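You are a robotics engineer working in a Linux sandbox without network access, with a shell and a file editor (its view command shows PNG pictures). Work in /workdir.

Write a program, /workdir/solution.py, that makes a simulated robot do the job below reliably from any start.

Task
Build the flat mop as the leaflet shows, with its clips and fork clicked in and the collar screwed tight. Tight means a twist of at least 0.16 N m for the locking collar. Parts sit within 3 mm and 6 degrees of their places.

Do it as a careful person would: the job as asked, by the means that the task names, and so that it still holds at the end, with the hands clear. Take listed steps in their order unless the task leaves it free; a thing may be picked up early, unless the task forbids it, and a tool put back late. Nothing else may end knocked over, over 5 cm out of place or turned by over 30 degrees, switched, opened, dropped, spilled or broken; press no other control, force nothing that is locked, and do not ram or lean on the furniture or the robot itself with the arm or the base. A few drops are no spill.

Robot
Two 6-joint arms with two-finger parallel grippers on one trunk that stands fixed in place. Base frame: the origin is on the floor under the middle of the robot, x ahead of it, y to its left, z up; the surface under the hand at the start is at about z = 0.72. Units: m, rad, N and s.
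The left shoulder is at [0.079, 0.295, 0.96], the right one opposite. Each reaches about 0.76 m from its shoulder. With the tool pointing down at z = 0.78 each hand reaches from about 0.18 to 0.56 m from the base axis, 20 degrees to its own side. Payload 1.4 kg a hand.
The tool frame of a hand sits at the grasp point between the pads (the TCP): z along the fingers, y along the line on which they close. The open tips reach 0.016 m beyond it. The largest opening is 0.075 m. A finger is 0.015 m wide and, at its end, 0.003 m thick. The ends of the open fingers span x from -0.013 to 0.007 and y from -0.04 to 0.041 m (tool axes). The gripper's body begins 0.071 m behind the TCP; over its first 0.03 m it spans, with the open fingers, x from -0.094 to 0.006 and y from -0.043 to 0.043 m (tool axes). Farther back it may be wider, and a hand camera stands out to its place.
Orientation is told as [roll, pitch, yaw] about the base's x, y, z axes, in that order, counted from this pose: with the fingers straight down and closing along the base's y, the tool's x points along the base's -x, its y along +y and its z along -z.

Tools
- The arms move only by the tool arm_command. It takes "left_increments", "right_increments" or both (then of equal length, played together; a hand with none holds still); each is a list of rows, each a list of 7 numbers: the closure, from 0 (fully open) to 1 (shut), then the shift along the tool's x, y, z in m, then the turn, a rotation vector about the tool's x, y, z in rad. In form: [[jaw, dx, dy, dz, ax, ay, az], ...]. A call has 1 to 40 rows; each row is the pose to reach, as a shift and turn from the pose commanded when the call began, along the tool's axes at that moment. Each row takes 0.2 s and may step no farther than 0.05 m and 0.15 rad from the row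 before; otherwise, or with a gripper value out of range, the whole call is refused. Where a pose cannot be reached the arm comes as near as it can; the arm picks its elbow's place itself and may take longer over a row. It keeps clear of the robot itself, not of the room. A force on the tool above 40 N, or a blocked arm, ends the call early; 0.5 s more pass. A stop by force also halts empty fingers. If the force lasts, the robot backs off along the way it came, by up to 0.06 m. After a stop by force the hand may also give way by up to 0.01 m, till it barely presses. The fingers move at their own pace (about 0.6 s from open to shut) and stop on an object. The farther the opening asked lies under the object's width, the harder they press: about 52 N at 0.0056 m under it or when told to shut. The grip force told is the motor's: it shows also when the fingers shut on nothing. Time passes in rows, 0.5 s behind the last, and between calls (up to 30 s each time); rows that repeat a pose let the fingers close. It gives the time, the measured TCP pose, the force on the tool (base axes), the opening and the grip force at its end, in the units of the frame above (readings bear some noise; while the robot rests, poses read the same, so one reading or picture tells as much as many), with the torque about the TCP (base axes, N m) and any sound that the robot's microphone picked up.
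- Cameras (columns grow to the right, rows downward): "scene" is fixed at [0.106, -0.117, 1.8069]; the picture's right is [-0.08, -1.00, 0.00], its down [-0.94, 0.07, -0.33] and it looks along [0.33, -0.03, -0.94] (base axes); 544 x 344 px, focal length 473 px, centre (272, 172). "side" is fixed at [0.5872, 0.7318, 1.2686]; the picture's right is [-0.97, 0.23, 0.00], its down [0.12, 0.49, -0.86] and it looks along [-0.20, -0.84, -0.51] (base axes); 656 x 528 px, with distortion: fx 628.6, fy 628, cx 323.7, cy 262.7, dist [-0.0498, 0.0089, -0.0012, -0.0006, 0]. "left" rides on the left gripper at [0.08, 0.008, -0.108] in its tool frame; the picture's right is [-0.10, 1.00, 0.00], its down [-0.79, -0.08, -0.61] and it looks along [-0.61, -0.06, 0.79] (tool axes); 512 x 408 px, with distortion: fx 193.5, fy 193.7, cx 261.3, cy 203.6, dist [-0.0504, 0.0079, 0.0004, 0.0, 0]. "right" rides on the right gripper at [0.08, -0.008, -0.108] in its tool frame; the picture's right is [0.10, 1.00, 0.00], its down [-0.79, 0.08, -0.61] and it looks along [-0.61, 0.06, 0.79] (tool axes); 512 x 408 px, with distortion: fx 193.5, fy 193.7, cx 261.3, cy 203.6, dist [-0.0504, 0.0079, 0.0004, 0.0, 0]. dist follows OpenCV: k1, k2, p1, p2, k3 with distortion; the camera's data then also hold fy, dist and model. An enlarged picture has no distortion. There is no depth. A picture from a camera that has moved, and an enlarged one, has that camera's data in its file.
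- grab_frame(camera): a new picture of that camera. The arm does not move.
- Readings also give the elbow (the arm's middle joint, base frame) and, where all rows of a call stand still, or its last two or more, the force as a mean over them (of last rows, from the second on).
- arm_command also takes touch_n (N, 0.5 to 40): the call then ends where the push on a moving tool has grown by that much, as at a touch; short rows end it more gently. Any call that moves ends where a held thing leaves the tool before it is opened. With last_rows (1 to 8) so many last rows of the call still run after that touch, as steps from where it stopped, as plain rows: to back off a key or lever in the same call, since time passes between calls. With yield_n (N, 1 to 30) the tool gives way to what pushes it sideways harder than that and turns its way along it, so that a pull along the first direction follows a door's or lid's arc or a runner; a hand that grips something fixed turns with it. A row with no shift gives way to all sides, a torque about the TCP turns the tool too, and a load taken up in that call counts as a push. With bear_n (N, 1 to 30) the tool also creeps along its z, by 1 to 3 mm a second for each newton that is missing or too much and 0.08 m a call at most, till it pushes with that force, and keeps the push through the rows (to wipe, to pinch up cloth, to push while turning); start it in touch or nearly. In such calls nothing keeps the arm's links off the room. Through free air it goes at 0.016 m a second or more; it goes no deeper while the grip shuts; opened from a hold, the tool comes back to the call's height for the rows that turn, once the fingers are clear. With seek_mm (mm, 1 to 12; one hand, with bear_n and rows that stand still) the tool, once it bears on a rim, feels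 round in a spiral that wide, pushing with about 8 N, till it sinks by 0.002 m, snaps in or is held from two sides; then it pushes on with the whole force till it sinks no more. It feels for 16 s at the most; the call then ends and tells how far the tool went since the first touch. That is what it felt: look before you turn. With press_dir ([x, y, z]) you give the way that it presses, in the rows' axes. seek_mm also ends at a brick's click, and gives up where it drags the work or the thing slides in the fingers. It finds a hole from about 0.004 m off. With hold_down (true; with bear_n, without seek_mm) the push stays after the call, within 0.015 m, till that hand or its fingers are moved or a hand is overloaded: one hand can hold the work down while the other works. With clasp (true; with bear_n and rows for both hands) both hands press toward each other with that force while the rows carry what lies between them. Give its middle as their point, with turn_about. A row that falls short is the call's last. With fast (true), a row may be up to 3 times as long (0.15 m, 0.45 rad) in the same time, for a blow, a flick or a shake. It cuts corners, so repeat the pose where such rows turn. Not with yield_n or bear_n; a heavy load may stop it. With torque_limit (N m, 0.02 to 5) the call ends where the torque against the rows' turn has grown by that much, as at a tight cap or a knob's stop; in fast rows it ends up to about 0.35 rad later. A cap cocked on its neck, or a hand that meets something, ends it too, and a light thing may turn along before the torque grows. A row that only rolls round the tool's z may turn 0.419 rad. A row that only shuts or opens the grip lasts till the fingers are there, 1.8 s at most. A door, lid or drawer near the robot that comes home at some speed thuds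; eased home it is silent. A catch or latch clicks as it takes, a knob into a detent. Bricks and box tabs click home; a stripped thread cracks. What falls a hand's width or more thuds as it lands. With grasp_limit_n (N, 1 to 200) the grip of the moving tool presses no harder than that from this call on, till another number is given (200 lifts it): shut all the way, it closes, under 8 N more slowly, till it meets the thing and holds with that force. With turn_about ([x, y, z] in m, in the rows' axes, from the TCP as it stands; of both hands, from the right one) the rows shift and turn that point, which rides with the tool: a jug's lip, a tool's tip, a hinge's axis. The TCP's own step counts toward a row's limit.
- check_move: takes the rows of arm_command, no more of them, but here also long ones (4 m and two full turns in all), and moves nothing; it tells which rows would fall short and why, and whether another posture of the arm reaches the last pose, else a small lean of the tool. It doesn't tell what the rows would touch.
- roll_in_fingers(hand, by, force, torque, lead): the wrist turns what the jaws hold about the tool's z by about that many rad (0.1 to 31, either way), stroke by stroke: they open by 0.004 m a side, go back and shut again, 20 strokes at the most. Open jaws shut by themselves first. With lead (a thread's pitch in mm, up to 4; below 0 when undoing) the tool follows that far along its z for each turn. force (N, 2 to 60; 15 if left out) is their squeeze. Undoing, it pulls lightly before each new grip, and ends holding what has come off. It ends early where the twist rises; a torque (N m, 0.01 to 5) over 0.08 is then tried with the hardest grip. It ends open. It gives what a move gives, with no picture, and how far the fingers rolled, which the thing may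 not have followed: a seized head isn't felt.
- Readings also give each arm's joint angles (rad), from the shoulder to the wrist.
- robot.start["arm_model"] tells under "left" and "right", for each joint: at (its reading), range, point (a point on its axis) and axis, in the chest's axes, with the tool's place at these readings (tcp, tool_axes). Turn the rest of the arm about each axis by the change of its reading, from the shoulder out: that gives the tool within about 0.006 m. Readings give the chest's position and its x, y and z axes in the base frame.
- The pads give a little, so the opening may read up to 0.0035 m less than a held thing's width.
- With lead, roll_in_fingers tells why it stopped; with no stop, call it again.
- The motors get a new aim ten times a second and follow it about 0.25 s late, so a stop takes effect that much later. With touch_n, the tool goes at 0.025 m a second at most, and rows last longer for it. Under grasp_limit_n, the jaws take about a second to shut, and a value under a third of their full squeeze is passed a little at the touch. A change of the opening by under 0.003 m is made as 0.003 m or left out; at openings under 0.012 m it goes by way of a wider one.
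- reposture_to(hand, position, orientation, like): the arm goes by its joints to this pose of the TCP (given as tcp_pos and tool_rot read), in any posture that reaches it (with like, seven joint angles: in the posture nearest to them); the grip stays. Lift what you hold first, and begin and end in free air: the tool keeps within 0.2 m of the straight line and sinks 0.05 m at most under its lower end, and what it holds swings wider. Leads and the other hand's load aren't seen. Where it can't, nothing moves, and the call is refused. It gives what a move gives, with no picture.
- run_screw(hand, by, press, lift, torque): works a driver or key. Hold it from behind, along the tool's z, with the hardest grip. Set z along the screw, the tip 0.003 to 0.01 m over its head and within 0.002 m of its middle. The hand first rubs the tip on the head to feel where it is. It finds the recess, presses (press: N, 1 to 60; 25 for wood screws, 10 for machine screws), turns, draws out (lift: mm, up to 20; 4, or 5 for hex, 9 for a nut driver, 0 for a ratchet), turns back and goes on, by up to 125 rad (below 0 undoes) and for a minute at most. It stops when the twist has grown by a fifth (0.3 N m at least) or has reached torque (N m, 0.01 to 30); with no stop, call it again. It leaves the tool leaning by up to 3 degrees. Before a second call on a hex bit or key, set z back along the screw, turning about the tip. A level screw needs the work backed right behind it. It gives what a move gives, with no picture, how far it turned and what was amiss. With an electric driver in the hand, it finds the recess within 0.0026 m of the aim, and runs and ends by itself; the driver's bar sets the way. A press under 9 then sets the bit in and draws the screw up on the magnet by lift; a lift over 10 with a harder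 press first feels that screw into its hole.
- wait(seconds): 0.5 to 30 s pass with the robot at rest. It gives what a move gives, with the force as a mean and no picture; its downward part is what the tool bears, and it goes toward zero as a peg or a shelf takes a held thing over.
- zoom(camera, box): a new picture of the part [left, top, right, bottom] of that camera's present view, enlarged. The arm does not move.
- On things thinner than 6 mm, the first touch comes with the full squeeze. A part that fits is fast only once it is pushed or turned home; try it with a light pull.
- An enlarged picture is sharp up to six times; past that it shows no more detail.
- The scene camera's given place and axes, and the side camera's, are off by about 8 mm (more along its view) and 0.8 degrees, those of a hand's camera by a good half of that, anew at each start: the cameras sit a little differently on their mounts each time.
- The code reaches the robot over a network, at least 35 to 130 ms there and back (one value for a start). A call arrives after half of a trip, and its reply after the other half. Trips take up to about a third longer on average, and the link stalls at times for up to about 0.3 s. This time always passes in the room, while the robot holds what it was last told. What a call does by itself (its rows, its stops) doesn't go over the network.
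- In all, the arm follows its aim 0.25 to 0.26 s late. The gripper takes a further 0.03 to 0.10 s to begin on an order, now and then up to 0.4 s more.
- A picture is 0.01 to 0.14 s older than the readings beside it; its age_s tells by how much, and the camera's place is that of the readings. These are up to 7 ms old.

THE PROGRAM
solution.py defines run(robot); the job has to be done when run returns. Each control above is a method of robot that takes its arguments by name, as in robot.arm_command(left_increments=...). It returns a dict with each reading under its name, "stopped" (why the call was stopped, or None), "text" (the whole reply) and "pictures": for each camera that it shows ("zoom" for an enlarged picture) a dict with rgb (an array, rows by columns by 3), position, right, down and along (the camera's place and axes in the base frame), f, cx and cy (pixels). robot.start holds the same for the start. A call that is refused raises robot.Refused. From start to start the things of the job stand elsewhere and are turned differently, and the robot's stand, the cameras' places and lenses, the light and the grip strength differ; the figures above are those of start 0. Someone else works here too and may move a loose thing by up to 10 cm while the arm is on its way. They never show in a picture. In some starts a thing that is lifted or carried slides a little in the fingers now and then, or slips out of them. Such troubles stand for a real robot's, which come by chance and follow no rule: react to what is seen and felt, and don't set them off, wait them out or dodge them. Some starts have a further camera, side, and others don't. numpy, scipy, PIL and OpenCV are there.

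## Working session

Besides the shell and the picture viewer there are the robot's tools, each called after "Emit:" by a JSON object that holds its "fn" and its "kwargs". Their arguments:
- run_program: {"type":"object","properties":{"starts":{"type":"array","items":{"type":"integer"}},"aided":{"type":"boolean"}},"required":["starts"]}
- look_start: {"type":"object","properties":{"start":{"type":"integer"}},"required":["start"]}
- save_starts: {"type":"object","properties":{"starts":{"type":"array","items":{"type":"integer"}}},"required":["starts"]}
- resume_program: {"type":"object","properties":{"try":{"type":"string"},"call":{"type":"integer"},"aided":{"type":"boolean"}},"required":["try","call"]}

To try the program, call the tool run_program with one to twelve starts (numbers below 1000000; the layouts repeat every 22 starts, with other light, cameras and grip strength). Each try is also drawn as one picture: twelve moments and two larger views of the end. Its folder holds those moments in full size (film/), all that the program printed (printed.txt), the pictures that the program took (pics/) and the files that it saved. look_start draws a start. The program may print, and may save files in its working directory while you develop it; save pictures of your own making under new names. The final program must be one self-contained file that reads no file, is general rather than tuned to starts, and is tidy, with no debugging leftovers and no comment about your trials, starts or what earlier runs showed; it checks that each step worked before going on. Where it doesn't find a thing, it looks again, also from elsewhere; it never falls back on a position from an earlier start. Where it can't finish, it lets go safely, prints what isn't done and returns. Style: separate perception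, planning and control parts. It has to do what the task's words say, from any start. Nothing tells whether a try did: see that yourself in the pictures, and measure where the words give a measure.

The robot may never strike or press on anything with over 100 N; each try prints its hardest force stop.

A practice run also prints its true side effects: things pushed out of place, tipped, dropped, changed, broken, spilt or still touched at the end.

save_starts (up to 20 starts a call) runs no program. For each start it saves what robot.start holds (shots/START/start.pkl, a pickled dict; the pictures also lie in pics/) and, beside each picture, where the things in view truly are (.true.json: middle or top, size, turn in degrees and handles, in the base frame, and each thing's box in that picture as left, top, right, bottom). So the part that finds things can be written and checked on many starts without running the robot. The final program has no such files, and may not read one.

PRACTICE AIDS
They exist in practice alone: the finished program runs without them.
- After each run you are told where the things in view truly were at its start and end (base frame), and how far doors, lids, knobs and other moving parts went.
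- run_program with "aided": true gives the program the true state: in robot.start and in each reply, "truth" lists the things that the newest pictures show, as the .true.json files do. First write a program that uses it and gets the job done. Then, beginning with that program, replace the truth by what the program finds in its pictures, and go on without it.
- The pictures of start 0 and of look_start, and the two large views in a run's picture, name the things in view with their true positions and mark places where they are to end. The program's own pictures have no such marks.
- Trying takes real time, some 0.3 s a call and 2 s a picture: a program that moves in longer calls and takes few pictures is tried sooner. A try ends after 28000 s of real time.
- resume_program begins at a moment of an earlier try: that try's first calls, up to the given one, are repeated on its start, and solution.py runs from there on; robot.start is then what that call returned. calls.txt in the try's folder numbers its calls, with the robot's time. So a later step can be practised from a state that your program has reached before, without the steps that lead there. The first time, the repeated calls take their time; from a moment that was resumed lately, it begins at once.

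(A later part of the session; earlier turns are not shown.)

```bash
cd /workdir; cat src/a_geometry.py src/b_kinematics.py src/f_planning.py src/g_transfer.py
```

```text
"""Builds the flat mop with two arms: clips, fork, socket, pin, tube and collar.

The file has four parts: geometry and part models, perception, planning and control.
Poses are 4 x 4 matrices; units are m, rad, N and s.
"""
import itertools
import re
from contextlib import contextmanager, suppress
from copy import copy
from dataclasses import dataclass, field, replace
from functools import cached_property

import cv2
import numpy as np
from scipy.sparse.csgraph import dijkstra
from scipy.spatial import ConvexHull
from scipy.spatial.distance import cdist
from scipy.spatial.transform import Rotation

MM = 1e-3
DEG = np.pi / 180
X, Y, Z = np.eye(3)
TABLE_Z = 0.72


class Trouble(Exception):
    """A step did not work out; the message says how."""


# =============================================================================
# Geometry
# =============================================================================

def unit(v):
    v = np.asarray(v, float)
    return v / np.maximum(np.linalg.norm(v, axis=-1, keepdims=True), 1e-12)


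def rot(vector):
    return cv2.Rodrigues(np.asarray(vector, float))[0]


def rotvec(R):
    return Rotation.from_matrix(R).as_rotvec()


def pose(R=None, p=(0, 0, 0)):
    T = np.eye(4)
    if R is not None:
        T[:3, :3] = R
    T[:3, 3] = p
    return T


def shift(v):
    return pose(None, v)


def turn(vector, about=(0, 0, 0)):
    R = rot(vector)
    return pose(R, about - R @ about)


def inv(T):
    return pose(T[:3, :3].T, -T[:3, :3].T @ T[:3, 3])


def apply(T, points):
    return np.asarray(points) @ T[:3, :3].T + T[:3, 3]


def nudge(T, step):
    """T shifted by step[:3] and turned about its own origin by step[3:], in the outer axes."""
    return pose(rot(step[3:]) @ T[:3, :3], T[:3, 3] + step[:3])


def gap(A, B):
    """The step that nudges A onto B."""
    return np.r_[B[:3, 3] - A[:3, 3], rotvec(B[:3, :3] @ A[:3, :3].T)]


def between(A, B, share):
    return nudge(A, gap(A, B) * share)


def angle(a, b):
    return np.arccos(np.clip(unit(a) @ unit(b), -1, 1))


def wrap(a, period=2 * np.pi):
    return (a + period / 2) % period - period / 2


def ramp(x, low, high):
    return np.clip((x - low) / (high - low), 0, 1)


def heading(v):
    return np.arctan2(v[1], v[0])


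def align(a, b):
    """The least rotation that takes direction a onto b."""
    axis = np.cross(a, b)
    if np.linalg.norm(axis) < 1e-9:
        axis = np.cross(a, X if abs(a[0]) < 0.9 else Y)
    return rot(unit(axis) * angle(a, b))


def frame_along(axis, origin=(0, 0, 0)):
    return pose(align(Z, axis), origin)


def transforms(R, p):
    """Poses (..., 4, 4) from rotations (..., 3, 3) and places (..., 3)."""
    T = np.zeros(np.broadcast_shapes(np.shape(R)[:-2], np.shape(p)[:-1]) + (4, 4))
    T[..., :3, :3], T[..., :3, 3], T[..., 3, 3] = R, p, 1
    return T


def spins(axis, angles):
    """Rotations (..., 3, 3) about one axis."""
    K = np.cross(np.eye(3), axis)
    a = np.asarray(angles, float)[..., None, None]
    return np.eye(3) + np.sin(a) * K + (1 - np.cos(a)) * K @ K


class Solid:
    """A convex body, kept as its corners and its bounding planes."""

    def __init__(self, corners, planes=None):
        self.corners = np.asarray(corners, float)
        if planes is None:
            planes = ConvexHull(self.corners).equations
            planes = planes[np.unique(np.round(planes, 6), axis=0, return_index=True)[1]]
        self.planes = planes
        self.low, self.high = self.corners.min(axis=0), self.corners.max(axis=0)

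    def moved(self, T):
        return Solid(apply(T, self.corners), self.planes @ inv(T))

    def grown(self, margin):
        solid = Solid(self.corners, self.planes - (0, 0, 0, margin))
        solid.low, solid.high = self.low - margin, self.high + margin
        return solid

    def crossed(self, eye, points, margin=0.0):
        """Whether the line of sight from eye to each point runs through the body."""
        height = self.planes[:, :3] @ eye + self.planes[:, 3] - margin
        slope = (points - eye) @ self.planes[:, :3].T
        slope[np.abs(slope) < 1e-12] = 1e-12
        at = -height / slope
        enter = np.where(slope < 0, at, 0).max(axis=1)
        leave = np.where(slope > 0, at, 1).min(axis=1)
        return np.maximum(enter, 0) < np.minimum(leave, 1)

    def distance(self, points):
        """A lower bound of each point's distance from the body; below zero inside."""
        return (points @ self.planes[:, :3].T + self.planes[:, 3]).max(axis=-1)

    def edges(self):
        """Both ends of every edge and the normals of the two faces that meet in it."""
        hull = ConvexHull(self.corners)
        normals = hull.equations[:, :3]
        face, corner = np.nonzero(hull.neighbors > np.arange(len(normals))[:, None])
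        other = hull.neighbors[face, corner]
        bent = (normals[face] * normals[other]).sum(axis=1) < 0.9999
        ends = [self.corners[hull.simplices[face, (corner + k) % 3]][bent] for k in (1, 2)]
        return ends[0], ends[1], normals[face][bent], normals[other][bent]

    def skin(self, spacing):
        """Points spread over the surface about that far apart, with their normals."""
        hull = ConvexHull(self.corners)
        a, b, c = self.corners[hull.simplices].transpose(1, 0, 2)
        area = np.cumsum(np.linalg.norm(np.cross(b - a, c - a), axis=1)) / 2
        k = np.arange(int(area[-1] / spacing**2) + 1) + 0.5
        face = np.searchsorted(area, k / len(k) * area[-1])
        u, v = np.sqrt(k * 0.7548777 % 1)[:, None], (k * 0.5698403 % 1)[:, None]
        return a[face] * (1 - u) + b[face] * u * (1 - v) + c[face] * u * v, hull.equations[face, :3]

    def cloud(self, spacing):
        return np.vstack([self.corners, self.skin(spacing)[0]])


def hidden(solids, eye, points, margin=0.0):
    """Whether any of the solids lies between the eye and each point."""
    result = np.zeros(len(points), bool)
    for solid in solids:
        result |= solid.crossed(eye, points, margin)
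    return result


def box(low, high):
    return Solid(list(itertools.product(*zip(low, high))))


def ring(radius, z, count=32):
    a = (np.arange(count) + 0.5) * 2 * np.pi / count
    return np.c_[radius * np.cos(a), radius * np.sin(a), np.full(count, z)]


def drum(profile, frame=np.eye(4), count=32):
    """A round convex body about the frame's z from (radius, z) pairs."""
    return Solid(apply(frame, np.vstack([ring(r, z, count) for r, z in profile])))


# =============================================================================
# The arms' kinematics
# =============================================================================

HANDS = ("left", "right")
ARM_BASE = {"left": np.array([0.06, 0.3, 0.96]), "right": np.array([0.06, -0.3, 0.96])}
TOOL_DOWN = np.diag([-1.0, 1.0, -1.0])
SHOULDER_OUT, UPPER_ARM, FOREARM, FOREARM_BEND = 0.02, 0.264, 0.25224, 0.24017
WRIST_LINK = 0.074
WRIST_IN_TOOL = np.array([-0.044, 0.0, -0.1663])
JOINT_AXES = np.array([Z, Y, Y, Y, X, Z])
JOINT_STIFFNESS = np.array([80.0, 80, 80, 12, 12, 12])
JOINT_LOW = np.array([-2.58, -1.535, FOREARM_BEND, -1.535, -1.535, -2.059])
JOINT_HIGH = np.array([2.58, 2.059, 3.054, 1.535, 1.535, 2.059])


def tool_pose(p, yaw=0.0, tilt=0.0):
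    """Fingers closing level; a positive tilt points them along the yaw with the camera below."""
    return pose(rot(Z * yaw) @ rot(-Y * tilt) @ TOOL_DOWN, p)


def links(hand, q):
    """The frames (..., 7, 4, 4) behind each of the six joints and at the tool, for angles (..., 6)."""
    offsets = (ARM_BASE[hand], SHOULDER_OUT * X, UPPER_ARM * Z, FOREARM * rot(-Y * FOREARM_BEND)[:, 2],
               WRIST_LINK * Z, 0 * Z)
    frames = [np.eye(4)]
    for k, (offset, axis) in enumerate(zip(offsets, JOINT_AXES)):
        frames.append(frames[-1] @ transforms(spins(axis, q[..., k]), offset))
    return np.stack(frames[1:] + [frames[-1] @ shift(-WRIST_IN_TOOL)], axis=-3)


def forward(hand, q):
    return links(hand, np.asarray(q))[..., -1, :, :]


def give(hand, q, point, force, torque=0 * Z):
    """By how much the joints' aims must lead them for the hand to exert this force at a point, and this torque."""
    frames = links(hand, q)[:6]
    axes = (frames[:, :3, :3] @ JOINT_AXES[..., None])[..., 0]
    return (axes * (np.cross(point - frames[:, :3, 3], force) + torque)).sum(axis=1) / JOINT_STIFFNESS


def inverse(hand, T):
    """Elbow-up joint angles for poses (..., 4, 4), and the spare reach."""
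    R = T[..., :3, :3]
    wrist = T[..., :3, 3] + R @ WRIST_IN_TOOL - ARM_BASE[hand]
    q0 = np.arctan2(wrist[..., 1], wrist[..., 0])
    out = np.stack([np.cos(q0), np.sin(q0), 0 * q0], axis=-1)
    side = np.stack([-np.sin(q0), np.cos(q0), 0 * q0], axis=-1)
    lateral = np.einsum("...i,...ij->...j", side, R)
    pitch = wrap(np.arctan2((out * R[..., 2]).sum(-1), R[..., 2, 2]) - 2.4) + 2.4
    r = np.hypot(wrist[..., 0], wrist[..., 1]) - SHOULDER_OUT - WRIST_LINK * np.sin(pitch)
    h = wrist[..., 2] - WRIST_LINK * np.cos(pitch)
    span = np.hypot(r, h)
    bend = np.arccos(np.clip((span**2 - UPPER_ARM**2 - FOREARM**2) / (2 * UPPER_ARM * FOREARM), -1, 1))
    q1 = np.arctan2(r, h) - np.arctan2(FOREARM * np.sin(bend), UPPER_ARM + FOREARM * np.cos(bend))
    q2 = bend + FOREARM_BEND
    q = np.stack([q0, q1, q2, pitch - q1 - q2, -np.arcsin(np.clip(lateral[..., 2], -1, 1)),
                  np.arctan2(lateral[..., 0], lateral[..., 1])], axis=-1)
    return q, np.minimum(UPPER_ARM + FOREARM - span, span - 0.095)
# =============================================================================
# Planning: room to move
# =============================================================================

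BODY_MARGIN = 3 * MM
LINK_BALLS = ([(1, Z * z, 0.05) for z in np.linspace(0, UPPER_ARM, 6)]
              + [(2, rot(-Y * FOREARM_BEND)[:, 2] * z + X * -0.02, 0.05) for z in np.linspace(0, FOREARM, 8)]
              + [(3, mm(0, 0, 20), 0.045), (3, mm(-60, 0, 74), 0.045), (3, mm(-60, 0, 30), 0.04)])
HAND_BALLS = [(6, mm(*point), radius * MM) for *point, radius in (
    (-44, 0, -165, 45), (-44, 0, -115, 50), (-70, 0, -70, 62), (-15, 0, -70, 62), (-20, 0, -20, 55),
    (20, 0, -122, 25), (55, 0, -122, 25), (91, 0, -121, 30))]
FURNITURE = [box((-0.15, -0.44, 0), (0.165, 0.44, 0.875)), box((-0.07, -0.05, 0), (0.03, 0.05, 2)),
             box((-1, -2, 0), (2, 2, TABLE_Z))]
JOINT_ROOM, SPARE_REACH = 0.05, 0.006


def balls(frames, layout):
    """The centres (..., n, 3) and radii of balls that ride on an arm's links."""
    link, offset, radius = (np.array(column) for column in zip(*layout))
    frames = frames[..., link, :, :]
    return (frames[..., :3, :3] @ offset[..., None])[..., 0] + frames[..., :3, 3], radius


class Space:
    """The room that one arm has among solids and beside the other arm."""

    def __init__(self, hand, calibration, solids, other_joints):
        self.hand, self.calibration, self.solids = hand, calibration, FURNITURE + list(solids)
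        self.other = balls(links(other_hand(hand), other_joints), LINK_BALLS + HAND_BALLS)

    def strain(self, poses):
        """For tool poses (..., 4, 4): 0 with room in all joints, more near a limit, infinite out of reach."""
        q, spare = self.calibration.posture(self.hand, poses)
        room = np.delete(np.minimum(q - JOINT_LOW, JOINT_HIGH - q), 2, axis=-1).min(axis=-1)
        strain = ramp(room, 0.3, JOINT_ROOM) ** 2 + ramp(spare, 0.05, SPARE_REACH) ** 2 + 10 * ramp(spare, 0.026, SPARE_REACH) ** 2
        return np.where((room > JOINT_ROOM) & (spare > SPARE_REACH), strain, np.inf)

    def clearance(self, q, width, load=None, enough=0.03):
        """For joint angles (m, 6): how far arm, hand and load (points in the tool frame) stay from everything."""
        frames = links(self.hand, np.atleast_2d(q))
        local = hand_cloud(width) if load is None else np.vstack([hand_cloud(width), load])
        centres, radii = balls(frames, LINK_BALLS[2:])
        points = np.concatenate([centres, local @ frames[:, 6, :3, :3].transpose(0, 2, 1) + frames[:, 6, None, :3, 3]], 1)
        radii = np.r_[radii, np.full(len(BODY_CLOUD), BODY_MARGIN), np.zeros(len(local) - len(BODY_CLOUD))]
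        low, high = (points - radii[:, None]).min(axis=1) - enough, (points + radii[:, None]).max(axis=1) + enough
        least = np.full(len(points), enough)
        for solid in self.solids:
            near = ((solid.low < high) & (solid.high > low)).all(axis=1)
            if near.any():
                least[near] = np.minimum(least[near], (solid.distance(points[near]) - radii).min(axis=1))
        outer = np.r_[:len(LINK_BALLS) - 2, len(LINK_BALLS) - 2:len(radii):7]
        apart = cdist(points[:, outer].reshape(-1, 3), self.other[0]).reshape(len(points), len(outer), -1)
        return np.minimum(least, (apart - radii[outer, None] - self.other[1]).min(axis=(1, 2)) - 0.015)

    def clearance_at(self, poses, width, load=None):
        """The clearance at tool poses (..., 4, 4)."""
        q = inverse(self.hand, poses)[0]
        return self.clearance(q.reshape(-1, 6), width, load).reshape(q.shape[:-1])

    def admits(self, tool, width):
        """Whether the hand can be at a pose, if only just."""
        return self.calibration.posture(self.hand, tool)[1] > 0 and self.clearance_at(tool, width) > -3 * MM

    def route(self, start, goal, width, load, margin):
        """Joint angles to pass through from start to goal, or None: the shortest free way in a lazy roadmap."""
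        ends = np.array([start, goal])
        tools = forward(self.hand, ends)
        allowed = np.minimum(self.clearance(ends, width, load), margin) - 2 * MM
        nodes = [start, goal]
        for T in tools:
            inward = unit((ARM_BASE[self.hand] - T[:3, 3]) * (1, 1, 0))
            for step in (0.04 * Z, 0.09 * Z, 0.16 * Z + 0.04 * inward, 0.1 * Z + 0.1 * inward, -0.07 * T[:3, 2],
                         -0.14 * T[:3, 2]):
                q, spare = inverse(self.hand, shift(step) @ T)
                nodes += [q] if spare > 0 else []
        chance = np.random.default_rng(0)
        nodes += list(start + (goal - start) * chance.random((60, 1))
                      + chance.normal((0, -0.35, 0, 0, 0, 0), (0.35, 0.3, 0.3, 0.3, 0.2, 0.3), (60, 6)))
        nodes = np.clip(nodes, JOINT_LOW + 0.05, JOINT_HIGH - 0.05)
        nodes[:, 2] = np.maximum(nodes[:, 2], FOREARM_BEND + 0.35)
        nodes[:2] = ends

        def free(q):
            places = forward(self.hand, q)[:, None, :3, 3]
            needed = (allowed + 0.15 * np.linalg.norm(places - tools[:, :3, 3], axis=-1)).min(axis=1)
            return self.clearance(q, width, load) > np.minimum(needed, margin)

        nodes = nodes[np.r_[True, True, free(nodes[2:])]]
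        length = joint_distance(nodes[:, None], nodes)
        cost, checked = length + 0.05, set()
        for _ in range(300):
            before = dijkstra(cost, indices=0, return_predecessors=True)[1]
            if before[1] < 0:
                break
            path = [1]
            while path[0] != 0:
                path.insert(0, before[path[0]])
            for a, b in zip(path, path[1:]):
                if (a, b) not in checked:
                    checked.add((a, b))
                    if not free(np.linspace(nodes[a], nodes[b], int(length[a, b] / 0.015) + 3)[1:-1]).all():
                        cost[a, b] = cost[b, a] = np.inf
                        break
            else:
                return nodes[path]
        return None


def joint_distance(a, b):
    """About how far the hand's parts travel between two postures."""
    return np.linalg.norm((a - b) * (0.5, 0.5, 0.45, 0.25, 0.18, 0.12), axis=-1)


def other_hand(hand):
    return HANDS[hand == "left"]


def parked(hand, inward=-0.35):
    """Joint angles with the arm folded back, its camera looking down, and turned that far toward the middle."""
    return np.array([-inward if hand == "left" else inward, -0.75, 2.2, 1.05, 0, 0])


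def viewpoints(space, target, distances, width, count=400):
    """Free joint angles at which the hand's camera sees a target past the fingers, the nearest distances first."""
    chance, sight, found = np.random.default_rng(1), unit((-0.35, 0, 0.94)), []
    for distance in distances:
        yaws = heading(target - ARM_BASE[space.hand]) + chance.uniform(-1.4, 1.4, count)
        R = spins(Z, yaws) @ spins(-Y, chance.uniform(-0.5, 0.9, count)) @ TOOL_DOWN
        poses = transforms(R, target - R @ (CAMERA + distance * sight))
        poses = poses[space.strain(poses) < 0.7][:40]
        if len(poses):
            found += list(inverse(space.hand, poses[space.clearance_at(poses, width) >= 0.03])[0])
        if len(found) >= 25:
            break
    return found


def beside(space, tool, load, point):
    """A pose near the tool's from which its camera sees the most around a point past the load and the fingers."""
    poses = np.array([shift(offset) @ tool for offset in np.vstack([ring(r, 0.006, 12) for r in (0.035, 0.05)])])
    solids = finger_solids(load.width) + [load.kind.hull.moved(load.pose)]
    spots = np.vstack([point + ring(0.012, z, 8) for z in (0, -0.022)])
    unseen = np.array([hidden(solids, CAMERA, apply(inv(T), spots), 2 * MM).mean() for T in poses])
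    cost = 3 * unseen + 0.3 * space.strain(poses) + 10 * np.linalg.norm((poses - tool)[:, :3, 3], axis=1)
    return poses[np.where(space.clearance_at(poses, load.width, load.cloud) > 5 * MM, cost, np.inf).argmin()]
# =============================================================================
# Planning: how a part gets to its seat
# =============================================================================

HOVER, STAND_OFF, FINGER_GAP = mm(4, 60, 20)
REGRASP_COST = 2.5
HAND_OUTLINE = hand_cloud(0.03)[ConvexHull(hand_cloud(0.03)).vertices]


@dataclass(eq=False)
class Station:
    """A pose in which a part lies or may be put, the shift that frees it from there, and what a visit costs extra."""
    pose: np.ndarray
    out: np.ndarray
    seat: np.ndarray = None
    final: bool = False
    cost: float = 0.0


@dataclass
class Visit:
    """A hand at a station, with the part's pose there and the grasp on it."""
    hand: str
    station: Station
    pose: np.ndarray
    grasp: Grasp

    @property
    def tool(self):
        return self.pose @ self.grasp.tool


def seat_stations(world, step):
    return [Station(world.plate @ seat, -(step.depth + HOVER) * (world.plate @ seat)[:3, :3] @ step.way, seat, True)
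            for seat in world.free_seats(step)]


def free_spots(world, radius, most, without=None):
    """Bare places on the table with that much room around them, spread out, the roomiest first."""
    room = cv2.distanceTransform(world.bare.astype(np.uint8), cv2.DIST_L2, 3)[::5, ::5].ravel() * CELL
    places = GRID[::5, ::5].reshape(-1, 2)
    keep = (room > radius) & (np.abs(places[:, 0] - 0.45) < 0.19) & (np.abs(places[:, 1]) < 0.5)
    places = np.c_[places[keep], np.full(keep.sum(), TABLE_Z + 0.01)]
    apart = np.min([solid.distance(places) for solid in world.obstacles(without)], axis=0)
    spots = []
    for k in np.argsort(-np.minimum(apart, 0.07) + 0.1 * np.abs(places[:, 0] - 0.42) + 0.03 * np.abs(places[:, 1])):
        if apart[k] > radius + 0.012 and all(np.linalg.norm(places[k] - spot) > 0.07 for spot in spots):
            spots.append(places[k])
    return spots[:most]


def relay_stations(world, kind, without=None, overturned=False):
    """Where a part can be put down to be taken anew; one that lies overturned may have to be laid on its side."""
    spots = free_spots(world, 0.012 + min(kind.radius / 2, 0.025), 14, without)
    places = list(itertools.product(spots, kind.rests[:2 if kind is FORK else 1]))
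    if overturned:
        places += itertools.product(spots[:5], kind.rests[2:])
    poses = [shift((*spot[:2], 0)) @ turn(Z * yaw) @ rest for spot, rest in places
             for yaw in np.arange(0, max(kind.period if rest[2, 2] > 0.99 else 6.28, 0.1), 30 * DEG)]
    if kind is TUBE:
        solids = world.obstacles(without) + FURNITURE[:1]
        poses = [T for T in poses if all(solid.distance(apply(T, kind.cloud)).min() > 0.02 for solid in solids)]
    if kind is COLLAR:
        poses.append(world.stand.pose @ shift(STAND_HEIGHT * Z))
    return [Station(T, 0.02 * Z, cost=5.0 * (kind is TUBE)) for T in poses]


class Transfer:
    """Finds the cheapest chain of grasps over stations to a seat. Collisions are checked only where it matters."""

    def __init__(self, kind, stations, spaces, grasps):
        self.stations, self.spaces, self.grasps = stations, spaces, grasps
        self.parts = np.array([station.pose for station in stations])[:, None] @ kind.twins
        self.holds = np.array([grasp.tool for grasp in grasps])
        self.final = np.array([station.final for station in stations])
        self.outs = np.array([station.out for station in stations])
        self.cost = np.full((len(spaces), *self.parts.shape[:2], len(grasps)), np.inf)
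        self.checked = np.zeros(self.cost.shape, bool)
        heights = (np.einsum("vi,gij->vgj", part[:, 2], self.holds) for part in self.parts)
        index = np.nonzero([(z[..., 2] < 0.2) & ((z[..., :3] @ HAND_OUTLINE.T).min(-1) + z[..., 3] > TABLE_Z) for z in heights])
        tools = self.parts[index[:2]] @ self.holds[index[2]]
        tilt, sight = np.arccos(np.clip(-tools[:, 2, 2], -1, 1)), np.arccos(-tools[:, 2, :3] @ unit(PADS - CAMERA))
        awkward = (tilt**2 + 0.6 * ramp(sight, 50 * DEG, 90 * DEG)) * (1 + self.final[index[0]])
        awkward += np.array([grasp.cost for grasp in grasps])[index[2]] / 2
        awkward += np.array([station.cost for station in stations])[index[0]]
        for cost, space in zip(self.cost, spaces):
            cost[index] = awkward + space.strain(self.ways(tools, self.outs[index[0]])).max(axis=1) * 0.6

    @staticmethod
    def ways(tools, outs):
        """For tool poses at stations (n, 4, 4): these, and the ends of the ways with the part and without it."""
        poses = np.repeat(tools[:, None], 3, axis=1)
        poses[:, 1, :3, 3] += outs
        poses[:, 2, :3, 3] -= STAND_OFF * tools[:, :3, 2]
        return poses

    def check(self, h, s, g, rank):
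        """Adds the collisions to the costs of a hand's most promising visits at a station, among grasps like g."""
        width, space = self.grasps[g].width, self.spaces[h]
        unlike = np.array([grasp.width != width for grasp in self.grasps])
        rank = np.where(self.checked[h, s] | unlike, np.inf, self.cost[h, s] + rank)
        rank[:, g] -= 0.3
        order = np.argsort(rank, axis=None)[:8]
        v, g = np.unravel_index(order[np.isfinite(rank.ravel()[order])], rank.shape)
        there, shut, opened = self.ways(self.parts[s, v] @ self.holds[g], self.outs[s]).swapaxes(0, 1)
        clear = np.minimum(space.clearance_at(np.linspace(there, shut, 3), width),
                           space.clearance_at(np.linspace(there, opened, 3), width + FINGER_GAP)).min(axis=0)
        self.cost[h, s, v, g] += np.where(clear > 0.5 * MM, ramp(clear, 5 * MM, 0), np.inf)
        self.checked[h, s, v, g] = True

    def first_visit(self, starts=1, held=None):
        """The visit that picks the part up at one of the first stations or, given (hand, grasp) as indices, puts it down."""
        for _ in range(400):
            visits = self.cost.min(axis=2)
            value = np.where(self.final, 0, np.inf)
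            for _ in range(4):
                carried = (visits + value[:, None]).min(axis=1)
                value = np.where(self.final, 0, REGRASP_COST + (visits + carried[:, None]).min(axis=(0, 2)))
            carried = (visits + value[:, None]).min(axis=1)
            chain, s, grip = [], value[:starts].argmin(), held
            self.total = carried[held] if held else value[s] - REGRASP_COST
            if not np.isfinite(self.total):
                break
            while not chain or not self.final[s]:
                if grip is None:
                    grip = np.unravel_index((visits[:, s] + carried).argmin(), carried.shape)
                    chain.append((grip[0], s, grip[1], carried[grip[0]]))
                (h, g), before = grip, s
                s = (visits[h, :, g] + value).argmin()
                chain.append((h, s, g, visits[h, before] if len(chain) else np.where(np.arange(len(self.grasps)) == g, 0, np.inf)))
                grip = None
            open_ones = [(h, s, g, rank) for h, s, g, rank in chain if not self.checked[h, s, self.cost[h, s, :, g].argmin(), g]]
            if not open_ones:
                self.chain = [Visit(self.spaces[h].hand, self.stations[s], self.parts[s, self.cost[h, s, :, g].argmin()],
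                                    self.grasps[g]) for h, s, g, _ in chain]
                return self.chain[0]
            for entry in open_ones:
                self.check(*entry)
        raise Trouble("no way to the seat was found")


def spaces_for(world, without=None):
    return [Space(hand, world.calibration, world.obstacles(without), parked(other_hand(hand))) for hand in HANDS]


def goals(world, step, kind, T, without=None):
    """The stations for a part that has the pose T. Without a step, any place where it stands as usual will do."""
    relays = relay_stations(world, kind, without, overturned=T[2, 2] < -0.3)
    if step:
        return seat_stations(world, step) + relays
    return [replace(station, final=abs(station.pose[2, 2] - kind.rests[0][2, 2]) < 0.1) for station in relays]


def plan_pick(world, step, thing):
    """The visit that takes a loose part on its way to a step's seat, or aside.

    Where there is no other way, the fingers come crooked to a part with flat sides, which turns as they close.
    """
    kind, starts = thing.kind, [Station(thing.pose, thing.out)]
    if kind in (FORK, PIN) and thing.hull.low[2] < TABLE_Z + 4 * MM:
        pivot = apply(thing.pose @ kind.grasps[0].tool, PADS)
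        starts += [Station(turn(Z * a * DEG, pivot) @ thing.pose, thing.out, cost=2 + abs(a) / 10)
                   for a in (-33, -22, -11, 11, 22, 33)]
    stations = starts + goals(world, step, kind, thing.pose, thing if step else None)
    return Transfer(kind, stations, spaces_for(world, thing), kind.grasps).first_visit(len(starts))


def plan_place(world, step, load):
    """The visit that puts a held part into a step's seat, or down on the way there, or aside."""
    stations, grasps = goals(world, step, load.kind, load.lay), [load.grasp] + load.kind.grasps
    return Transfer(load.kind, stations, spaces_for(world), grasps).first_visit(held=(HANDS.index(load.hand), 0))


def plan_clearing(world, step, thing):
    """The loose neighbour that keeps the hands from a part."""
    others = [other for other in world.loose if other is not thing and other.kind is not TUBE]
    for other in sorted(others, key=lambda other: np.linalg.norm(other.middle - thing.middle))[:3]:
        cleared = copy(world)
        cleared.loose = [kept for kept in world.loose if kept is not other]
        with suppress(Trouble):
            plan_pick(cleared, step, thing)
            return other
    raise Trouble(f"no hand can take the {thing.kind.name}")


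def plan_press(world, step, seat):
    """The visit in which fingertips push a part into its seat with the least give in the arm."""
    part, choices = world.plate @ seat, []
    way = part[:3, :3] @ step.way
    for space in spaces_for(world):
        for T in part @ step.kind.twins:
            tools = T @ np.array([press.tool for press in step.presses])
            for press, tool, strain in zip(step.presses, tools, space.strain(tools) + space.strain(shift(-0.03 * way) @ tools)):
                if strain < np.inf:
                    lead = give(space.hand, inverse(space.hand, tool)[0], apply(tool, FINGER_REACH * Z), -20 * Z)
                    choices.append((10 * np.abs(lead).max() + 0.3 * strain, space, Visit(space.hand, None, T, press)))
    for _, space, visit in sorted(choices, key=lambda choice: choice[0]):
        poses = np.array([shift(-back * way) @ visit.tool for back in mm(7, 30)])
        if space.clearance_at(poses, visit.grasp.width).min() > 4 * MM:
            return visit
    raise Trouble(f"no hand can push on the {step.kind.name}")


def plan_orbit(world, collar):
    """The hand and its poses, in the collar's frame, for the longest clockwise stroke round the tube."""
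    yaws, best = np.arange(360, 0, -6) * DEG, (0, None, None)
    for space in spaces_for(world):
        for tilt in np.r_[-80:-40:5, 45:81:5] * DEG:
            R = spins(Z, yaws) @ rot(-Y * tilt) @ TOOL_DOWN
            local = transforms(R, COLLAR_GRIP * Z - R @ PADS)
            strain = space.strain(collar @ local)
            free = strain < 0.8
            if free.sum() > best[0]:
                poses = collar @ local[free]
                clear = np.minimum(space.clearance_at(poses, COLLAR_WIDTH + FINGER_GAP),
                                   space.clearance_at(poses @ shift(-0.04 * Z), COLLAR_WIDTH + FINGER_GAP))
                free[free] = clear > 6 * MM
                smooth = np.abs(np.diff(inverse(space.hand, collar @ local)[0], axis=0, append=0)).max(axis=1) < 0.3
                smooth[-1] = True
                for start in np.flatnonzero(free):
                    count = np.argmin(np.r_[np.roll(free & np.roll(smooth, 1), -start)[:25], False])
                    if count > best[0]:
                        best = count, space.hand, np.roll(local, -start, axis=0)[:count]
    if best[0] < 4:
        raise Trouble("no hand can turn the collar")
    return best[1:]
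```

```bash
cd /workdir; cat src/h_control.py src/i_worker.py
```

```text
# =============================================================================
# Control: the arms
# =============================================================================

ROW_SHIFT, ROW_TURN, MOST_ROWS, MOST_CALLS = 0.04, 0.11, 40, 20


def eased(count):
    """Shares of a way for that many rows, the first and last ones shorter."""
    steps = np.minimum(np.minimum(np.arange(count), np.arange(count)[::-1]) + 1.0, 2)
    return np.cumsum(steps) / steps.sum()


def joint_rows(hand, start, goal, pace=1.0):
    shares = np.linspace(0, 1, 41)
    T = forward(hand, start + np.outer(shares, goal - start))
    turns = Rotation.from_matrix(T[1:, :3, :3] @ T[:-1, :3, :3].transpose(0, 2, 1)).magnitude()
    effort = np.maximum(np.linalg.norm(np.diff(T[:, :3, 3], axis=0), axis=1) / ROW_SHIFT, turns / ROW_TURN) / pace
    effort = np.r_[0, np.cumsum(effort + 1e-9)]
    shares = np.interp(eased(int(effort[-1]) + 2) * effort[-1], effort, shares)
    return list(forward(hand, start + np.outer(shares, goal - start)))


class Arm:
    """One soft arm. It is told true poses, which its calibration turns into those of its readings.

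    Its aim is the pose last commanded; the sounds heard during its calls are kept.
    """

    def __init__(self, link, hand, calibration):
        self.link, self.hand, self.calibration = link, hand, calibration
        self.closure, self.aim, self.heard = 1 - self.width / WIDEST, self.reading, []

    def read(self, name):
        return np.array(self.link.readings[f"{self.hand}_{name}"], float)

    @property
    def reading(self):
        return pose(Rotation.from_euler("xyz", self.read("tool_rot")).as_matrix() @ TOOL_DOWN, self.read("tcp_pos"))

    @property
    def tool(self):
        return self.calibration.tool(self.hand, self.reading)

    @property
    def joints(self):
        return inverse(self.hand, self.tool)[0]

    @property
    def width(self):
        return float(self.read("gripper_width"))

    @property
    def push(self):
        """The force that the tool exerts."""
        return -self.read("wrist_force")

    def posture(self, tool=None):
        """The joint readings, now or when the tool has this pose."""
        return (inverse(self.hand, self.reading) if tool is None else self.calibration.posture(self.hand, tool))[0]

    def play(self, aims, may_stop=False):
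        """Runs through the aims in as many calls as they need; tells whether nothing stopped the arm."""
        for _ in range(MOST_CALLS):
            steps = inv(self.aim) @ np.array(aims[:MOST_ROWS])
            turns = Rotation.from_matrix(steps[:, :3, :3]).as_rotvec()
            count = np.argmax(np.r_[np.linalg.norm(turns, axis=1), np.inf] > 2)
            rows = np.c_[np.full(len(steps), np.clip(self.closure, 0, 1)), steps[:, :3, 3], turns][:count]
            reply = self.link.call("arm_command", **{f"{self.hand}_increments": rows.tolist()})
            self.heard += re.findall(r"heard: (.*)", reply["text"])
            self.aim, aims = aims[count - 1], aims[count:]
            if reply["stopped"] or "out of reach" in reply["text"]:
                self.aim = self.reading
                aims = aims and joint_rows(self.hand, self.posture(), inverse(self.hand, aims[0])[0]) + aims[1:]
            if reply["stopped"] and not may_stop:
                raise Trouble(f"the {self.hand} arm {reply['stopped']}")
            if reply["stopped"] or not aims:
                return not reply["stopped"]
        raise Trouble(f"the {self.hand} arm does not get there")

    def follow(self, postures, pace=1.0, may_stop=False):
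        postures = [inverse(self.hand, self.aim)[0], *postures]
        aims = [T for a, b in zip(postures, postures[1:]) for T in joint_rows(self.hand, a, b, pace)]
        return self.play(aims + aims[-1:] * 2, may_stop)

    def travel(self, route):
        self.follow([np.clip(self.posture(T), JOINT_LOW + 0.02, JOINT_HIGH - 0.02) for T in forward(self.hand, route[1:])])

    def slide(self, tool, step=0.012):
        """Goes straight to a pose, keeping the lead that the joints' aims have now."""
        start, q = self.tool, self.posture()
        lead, way = inverse(self.hand, self.aim)[0] - q, gap(start, tool)
        count = int(max(np.linalg.norm(way[:3]) / step, np.linalg.norm(way[3:]) / (0.6 * ROW_TURN),
                        np.abs(self.posture(tool) - q).max() / (8 * step))) + 1
        aims = [forward(self.hand, self.posture(nudge(start, way * (k + 1) / count)) + lead) for k in range(count)]
        self.play(aims + aims[-1:] * 2)

    def exert(self, force, point, torque=0 * Z, anchor=None):
        """Leans on what the hand touches so as to exert about this force at a point; tells whether the arm could."""
        q = self.posture(anchor)
        return self.follow([q + give(self.hand, q, point, force, torque)], 0.3, may_stop=True)

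    def relax(self):
        self.follow([self.posture()], 0.4)

    def open_to(self, width):
        self.closure = 1 - min(width, WIDEST) / WIDEST
        self.play([self.aim])

    def clicked(self):
        return any("snap" in sound or "click" in sound for sound in self.heard[-1:])

    @contextmanager
    def way_back(self, width=None):
        """If the work within fails, the hand goes back to where it is now, first opening to the width if one is given."""
        start = self.tool
        try:
            yield
        except Trouble:
            self.relax()
            if width:
                self.open_to(width)
            self.slide(start, 0.006)
            raise


class Approach:
    """Stops of an arm near one pose, each with a run-up in which every joint moves as it will along the way.

    So play and friction act alike at each stop, and what the aim must lead by is learnt from the earlier ones.
    """

    def __init__(self, arm, tool, way):
        back = arm.posture(shift(-0.012 * unit(way)) @ tool) - arm.posture(tool)
        self.arm, self.way, self.leads = arm, unit(way), []
        self.run_up = np.where(back < -0.002, -1, 1) * np.clip(np.abs(back), 0.018, 0.07)

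    def settle(self, tool, tolerance=np.inf, point=PADS):
        """Comes to the pose, again and again till a point of the tool is that near its line."""
        arm, goal = self.arm, self.arm.posture(tool)
        for attempt in range(6):
            aim = goal + (np.mean(self.leads[-4:], axis=0) if self.leads else 0)
            arm.follow([aim + self.run_up, aim + self.run_up, aim], 0.5)
            self.leads.append(aim - arm.posture())
            miss = apply(arm.tool, point) - apply(tool, point)
            note("   settle", miss * 1000)
            if np.hypot(np.linalg.norm(np.cross(miss, self.way)), miss @ self.way / 4) < tolerance * (1 + attempt / 4):
                break
            if attempt > 1 and np.linalg.norm(miss) > 6 * MM:
                raise Trouble(f"something holds up the {arm.hand} hand")


class Link:
    """The connection to the robot, with its newest readings."""

    def __init__(self, robot):
        self.robot, self.readings = robot, robot.start

    def call(self, name, **arguments):
        try:
            reply = getattr(self.robot, name)(**arguments)
        except self.robot.Refused as refusal:
            raise Trouble(f"{name} was refused: {refusal}") from refusal
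        if "left_tcp_pos" in reply:
            self.readings = reply
        return reply
# =============================================================================
# Control: looking around, taking and putting down
# =============================================================================

class Worker:
    """Moves the arms among the things on the table and keeps the world up to date."""

    def __init__(self, robot):
        self.link, calibration = Link(robot), Calibration()
        self.arms = {hand: Arm(self.link, hand, calibration) for hand in HANDS}
        self.cameras, self.world = Cameras(self.link, self.arms), World(calibration)
        self.load = None
        self.unknown, self.mistaken = [], []
        self.looked_from = {hand: [parked(hand)] for hand in HANDS}

    def space(self, hand):
        return Space(hand, self.world.calibration, self.world.obstacles() + self.unknown, self.arms[other_hand(hand)].joints)

    def cargo(self, hand):
        return self.load.cloud if self.load and self.load.hand == hand else None

    def travel(self, hand, joints):
        arm, space = self.arms[hand], self.space(hand)
        for margin in mm(22, 13, 7):
            route = space.route(arm.joints, joints, arm.width, self.cargo(hand), margin)
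            if route is not None:
                return arm.travel(route)
        raise Trouble(f"the {hand} arm finds no free way")

    def park(self, *hands):
        for hand in hands:
            if joint_distance(self.arms[hand].joints, parked(hand)) > 0.03:
                self.travel(hand, parked(hand))

    @contextmanager
    def overlooking(self, hand):
        """Turns a parked hand's camera to the middle of the table for a while."""
        self.travel(hand, parked(hand, 0.3))
        yield
        self.park(hand)

    def go(self, hand, tool):
        self.park(other_hand(hand))
        self.travel(hand, inverse(hand, tool)[0])

    def free_hands(self, point):
        """The hands that hold nothing, the one nearer to a point first."""
        return sorted((hand for hand in HANDS if self.cargo(hand) is None), key=lambda hand: np.linalg.norm(point - ARM_BASE[hand]))

    def look_at(self, target, distances, hands=None):
        """Brings a hand's camera to a target, from a posture unlike the last ones; gives the hand."""
        for hand in hands or self.free_hands(target):
            self.park(other_hand(hand))
            choices = viewpoints(self.space(hand), target, distances, self.arms[hand].width)
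            if choices:
                earlier = self.looked_from[hand]
                earlier.append(max(choices, key=lambda q: min(np.linalg.norm(q - other) for other in earlier[-4:])))
                self.travel(hand, earlier[-1])
                return hand
        raise Trouble("no hand gets a view of the place")

    @contextmanager
    def keeping_high(self):
        """Keeps the arms above the parts, while it is not known where they lie."""
        self.unknown = [box((0.15, -1, 0), (1, 1, TABLE_Z + 0.085))]
        if self.world.stand:
            self.unknown.append(drum(((0.04, 0), (0.04, 0.23)), self.world.stand.pose, 12))
        try:
            yield
        finally:
            self.unknown = []

    def wake(self):
        """Parks the arms over whatever lies below them, and fits the cameras and the arms to the scene."""
        world, cameras = self.world, self.cameras
        for hand, arm in self.arms.items():
            self.unknown = [box((0.3, -1, 0), (1, 1, min(arm.tool[2, 3] - 0.03, 0.99)))]
            world.wall = min(-0.62, arm.tool[1, 3] - 0.1)
            if arm.width < WIDEST - 2 * MM:
                arm.open_to(WIDEST)
            self.park(hand)
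        wide = cameras.balance("scene")
        world.calibration.loosen_plate(0, find_plate(cameras, wide))
        seen, mounted = world.plate, {}
        for hand in HANDS:
            with self.overlooking(hand), suppress(Trouble):
                cameras.balance(hand)
                mounted[hand] = cameras.fit_mount(hand)
                sight_plate(cameras, world, hand, 0.05)
        wide.camera = cameras.mounts["scene"] = shift((world.plate - seen)[:3, 3]) @ cameras.mounts["scene"]
        views = cameras.tiles("scene") + [cameras.look("right")]
        world.leaflet = find_leaflet([wide, views[-1]], world.plate)
        world.stand = next(iter(search(STAND, views, world.built_things(), 1, doubt=6)), None)
        world.wall = right_edge(bare_table(views))
        with self.keeping_high():
            for hand, count in itertools.product(HANDS[::-1], range(4)):
                with suppress(Trouble):
                    self.look_at(world.plate[:3, 3], (0.25, 0.3, 0.36, 0.43, 0.5), [hand])
                    mounted[hand] = mounted[hand] or cameras.fit_mount(hand)
                    sight_plate(cameras, world, hand, 0.03 if count < 2 else 0.012)
            self.park(*HANDS)

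    def outlooks(self):
        """Sets of views of the table: from the scene camera first, then from the hands at more and more places."""
        cameras = self.cameras
        views = cameras.tiles("scene")
        self.world.bare = bare_table(views + [cameras.look("right")])
        yield views
        for hand in HANDS[::-1]:
            with self.overlooking(hand):
                views = cameras.tiles(hand)
            yield views
        for y, x in itertools.product((-0.42, -0.12, 0.18), (0.35, 0.6)):
            with suppress(Trouble):
                with self.keeping_high():
                    hand = self.look_at(np.array([x, y, TABLE_Z]), (0.3, 0.36, 0.43, 0.5))
                yield [cameras.look(hand, table_patch((x - 0.16, x + 0.16), (y - 0.18, y + 0.18)))]

    def relocate_plate(self):
        """Finds the plate anew with the scene camera, whose place is then corrected by a hand's view of it."""
        world, cameras = self.world, self.cameras
        seen = PLATE.twin_near(find_plate(cameras, cameras.look("scene")), world.plate)
        world.calibration.loosen_plate(0.02, seen)
        for hand in self.free_hands(seen[:3, 3]):
            with self.overlooking(hand), suppress(Trouble):
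                sight_plate(cameras, world, hand, 0.03)
                break
        correction = nudge(shift(seen[:3, 3]), gap(seen, world.plate) * (1, 1, 1, 0, 0, 1)) @ shift(-seen[:3, 3])
        cameras.mounts["scene"] = correction @ cameras.mounts["scene"]

    def survey(self, kinds, rests=1):
        """Finds the plate, the stand and the loose parts of these kinds, in the first so many of their rests."""
        world = self.world
        self.park(*HANDS)
        world.loose = []
        self.relocate_plate()
        found = {kind: [] for kind in (STAND, TUBE, CLIP, COLLAR, PIN, FORK, SOCKET) if kind in kinds or kind is STAND}
        for views in self.outlooks():
            known = world.built_things() + [world.leaflet] * bool(world.leaflet)
            for kind in found:
                count = max(kinds.count(kind), 1)
                if kind is TUBE and found[STAND]:
                    found[TUBE] = find_tube(views, found[STAND][0], known, rests != 1)
                elif sum(thing.score > GOOD for thing in found[kind]) < count:
                    found[kind] = search(kind, views, known, count, rests, found=found[kind], mistaken=self.mistaken)
                known += [thing for thing in found[kind][:count] if thing.score > FAINT]
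            world.stand = next((thing for thing in known if thing.kind is STAND), world.stand)
            world.loose = [thing for thing in known if thing.kind in kinds and thing in found[thing.kind]]
            if found[STAND] and sum(thing.score > GOOD for thing in world.loose) == len(kinds):
                break
        world.wall = min([world.wall] + [thing.hull.low[1] - 0.04 for thing in world.fixtures() + world.loose
                                         if thing.score > GOOD and thing.kind is not LEAFLET])

    def examine(self, thing):
        """Measures a loose thing's pose from nearby."""
        hand = self.look_at(thing.middle, (0.17, 0.21, 0.26, 0.32, 0.4))
        self.measure(thing, hand, 0.025)

    def measure(self, thing, hand, radius):
        try:
            seen = sight_thing(self.cameras, self.world, hand, thing, radius).pose
        except Trouble:
            self.mistaken.append(thing)
            raise
        thing.pose = thing.kind.twin_near(seen, thing.pose)

    def pick(self, visit, thing):
        """Takes a part as a visit says, after a close look at it; tells whether it lay as the visit supposed."""
        arm, planned = self.arms[visit.hand], thing.pose
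        self.park(other_hand(arm.hand))
        arm.open_to(visit.grasp.width + FINGER_GAP)
        hover = visit.tool @ shift(-STAND_OFF * Z)
        self.go(arm.hand, hover)
        approach = Approach(arm, hover, hover[:3, 2])
        approach.settle(hover)
        self.measure(thing, arm.hand, 0.02)
        tool = thing.pose @ inv(planned) @ visit.tool
        change = gap(visit.tool, tool)
        if np.linalg.norm(change[:3]) > 10 * MM or np.linalg.norm(change[3:]) > 6 * DEG:
            return False
        approach.settle(tool @ shift(-STAND_OFF * Z), 1 * MM)
        with arm.way_back(visit.grasp.width + FINGER_GAP):
            for back, allowed in mm((30, 9), (10, 7), (0, 5.5)):
                arm.slide(tool @ shift(-back * Z), 0.006)
                note("pick miss", gap(tool @ shift(-back * Z), arm.tool)[:3] * 1000)
                if np.linalg.norm(gap(arm.tool, tool @ shift(-back * Z))[:3]) > allowed:
                    raise Trouble(f"the fingers met something on the way to the {thing.kind.name}")
            off = gap(shift(PADS), inv(arm.tool) @ tool @ shift(PADS)) * (1, 0, 1, 0, 1, 0)
            arm.open_to(0)
            if abs(arm.width + 1.5 * MM - visit.grasp.width) > 5 * MM:
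                raise Trouble(f"the fingers missed the {thing.kind.name}")
        self.world.loose.remove(thing)
        in_hand = nudge(shift(PADS), off) @ shift(-PADS) @ inv(visit.grasp.tool)
        self.load = Load(arm.hand, thing.kind, visit.grasp.width, thing.pose, in_hand, in_hand)
        arm.slide(shift(visit.station.out) @ arm.tool, 0.008)
        self.check_load()
        return True

    def holds(self):
        return self.load is not None and abs(self.arms[self.load.hand].width + 1.5 * MM - self.load.width) < 8 * MM

    def check_load(self, also=()):
        """Measures how the part sits in the fingers; gives the view, which also holds the further points."""
        load, arm = self.load, self.arms[self.load.hand]
        if not self.holds():
            raise Trouble(f"the {load.kind.name} has slipped out of the fingers")
        corners = apply(arm.tool @ load.pose, load.kind.hull.corners)
        view = self.cameras.look(load.hand, np.vstack([around(point, 0.012) for point in (*corners, *also)]))
        self.load = sight_load(view, arm.tool, load, self.world.blockers())
        return view

    def let_go(self):
        """Opens the fingers and draws them back."""
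        load, self.load = self.load, None
        arm = self.arms[load.hand]
        arm.open_to(load.width + FINGER_GAP * 0.8)
        arm.slide(arm.tool @ shift(-STAND_OFF * Z), 0.008)

    def put_down(self, visit):
        """Sets the held part down at a station on the way, and looks where it has come to lie."""
        arm = self.arms[visit.hand]
        self.go(arm.hand, shift(visit.station.out) @ visit.tool)
        with suppress(Trouble):
            self.check_load()
        tool = visit.pose @ inv(self.load.pose)
        Approach(arm, tool, -Z).settle(shift(0.01 * Z) @ tool, 2 * MM)
        arm.slide(shift(-3 * MM * Z) @ tool, 0.002)
        note("down", gap(tool, arm.tool)[:3] * 1000, arm.push)
        arm.relax()
        thing = Thing(self.load.kind, visit.pose)
        self.let_go()
        self.world.loose.append(thing)
        self.measure(thing, arm.hand, 0.01)
```

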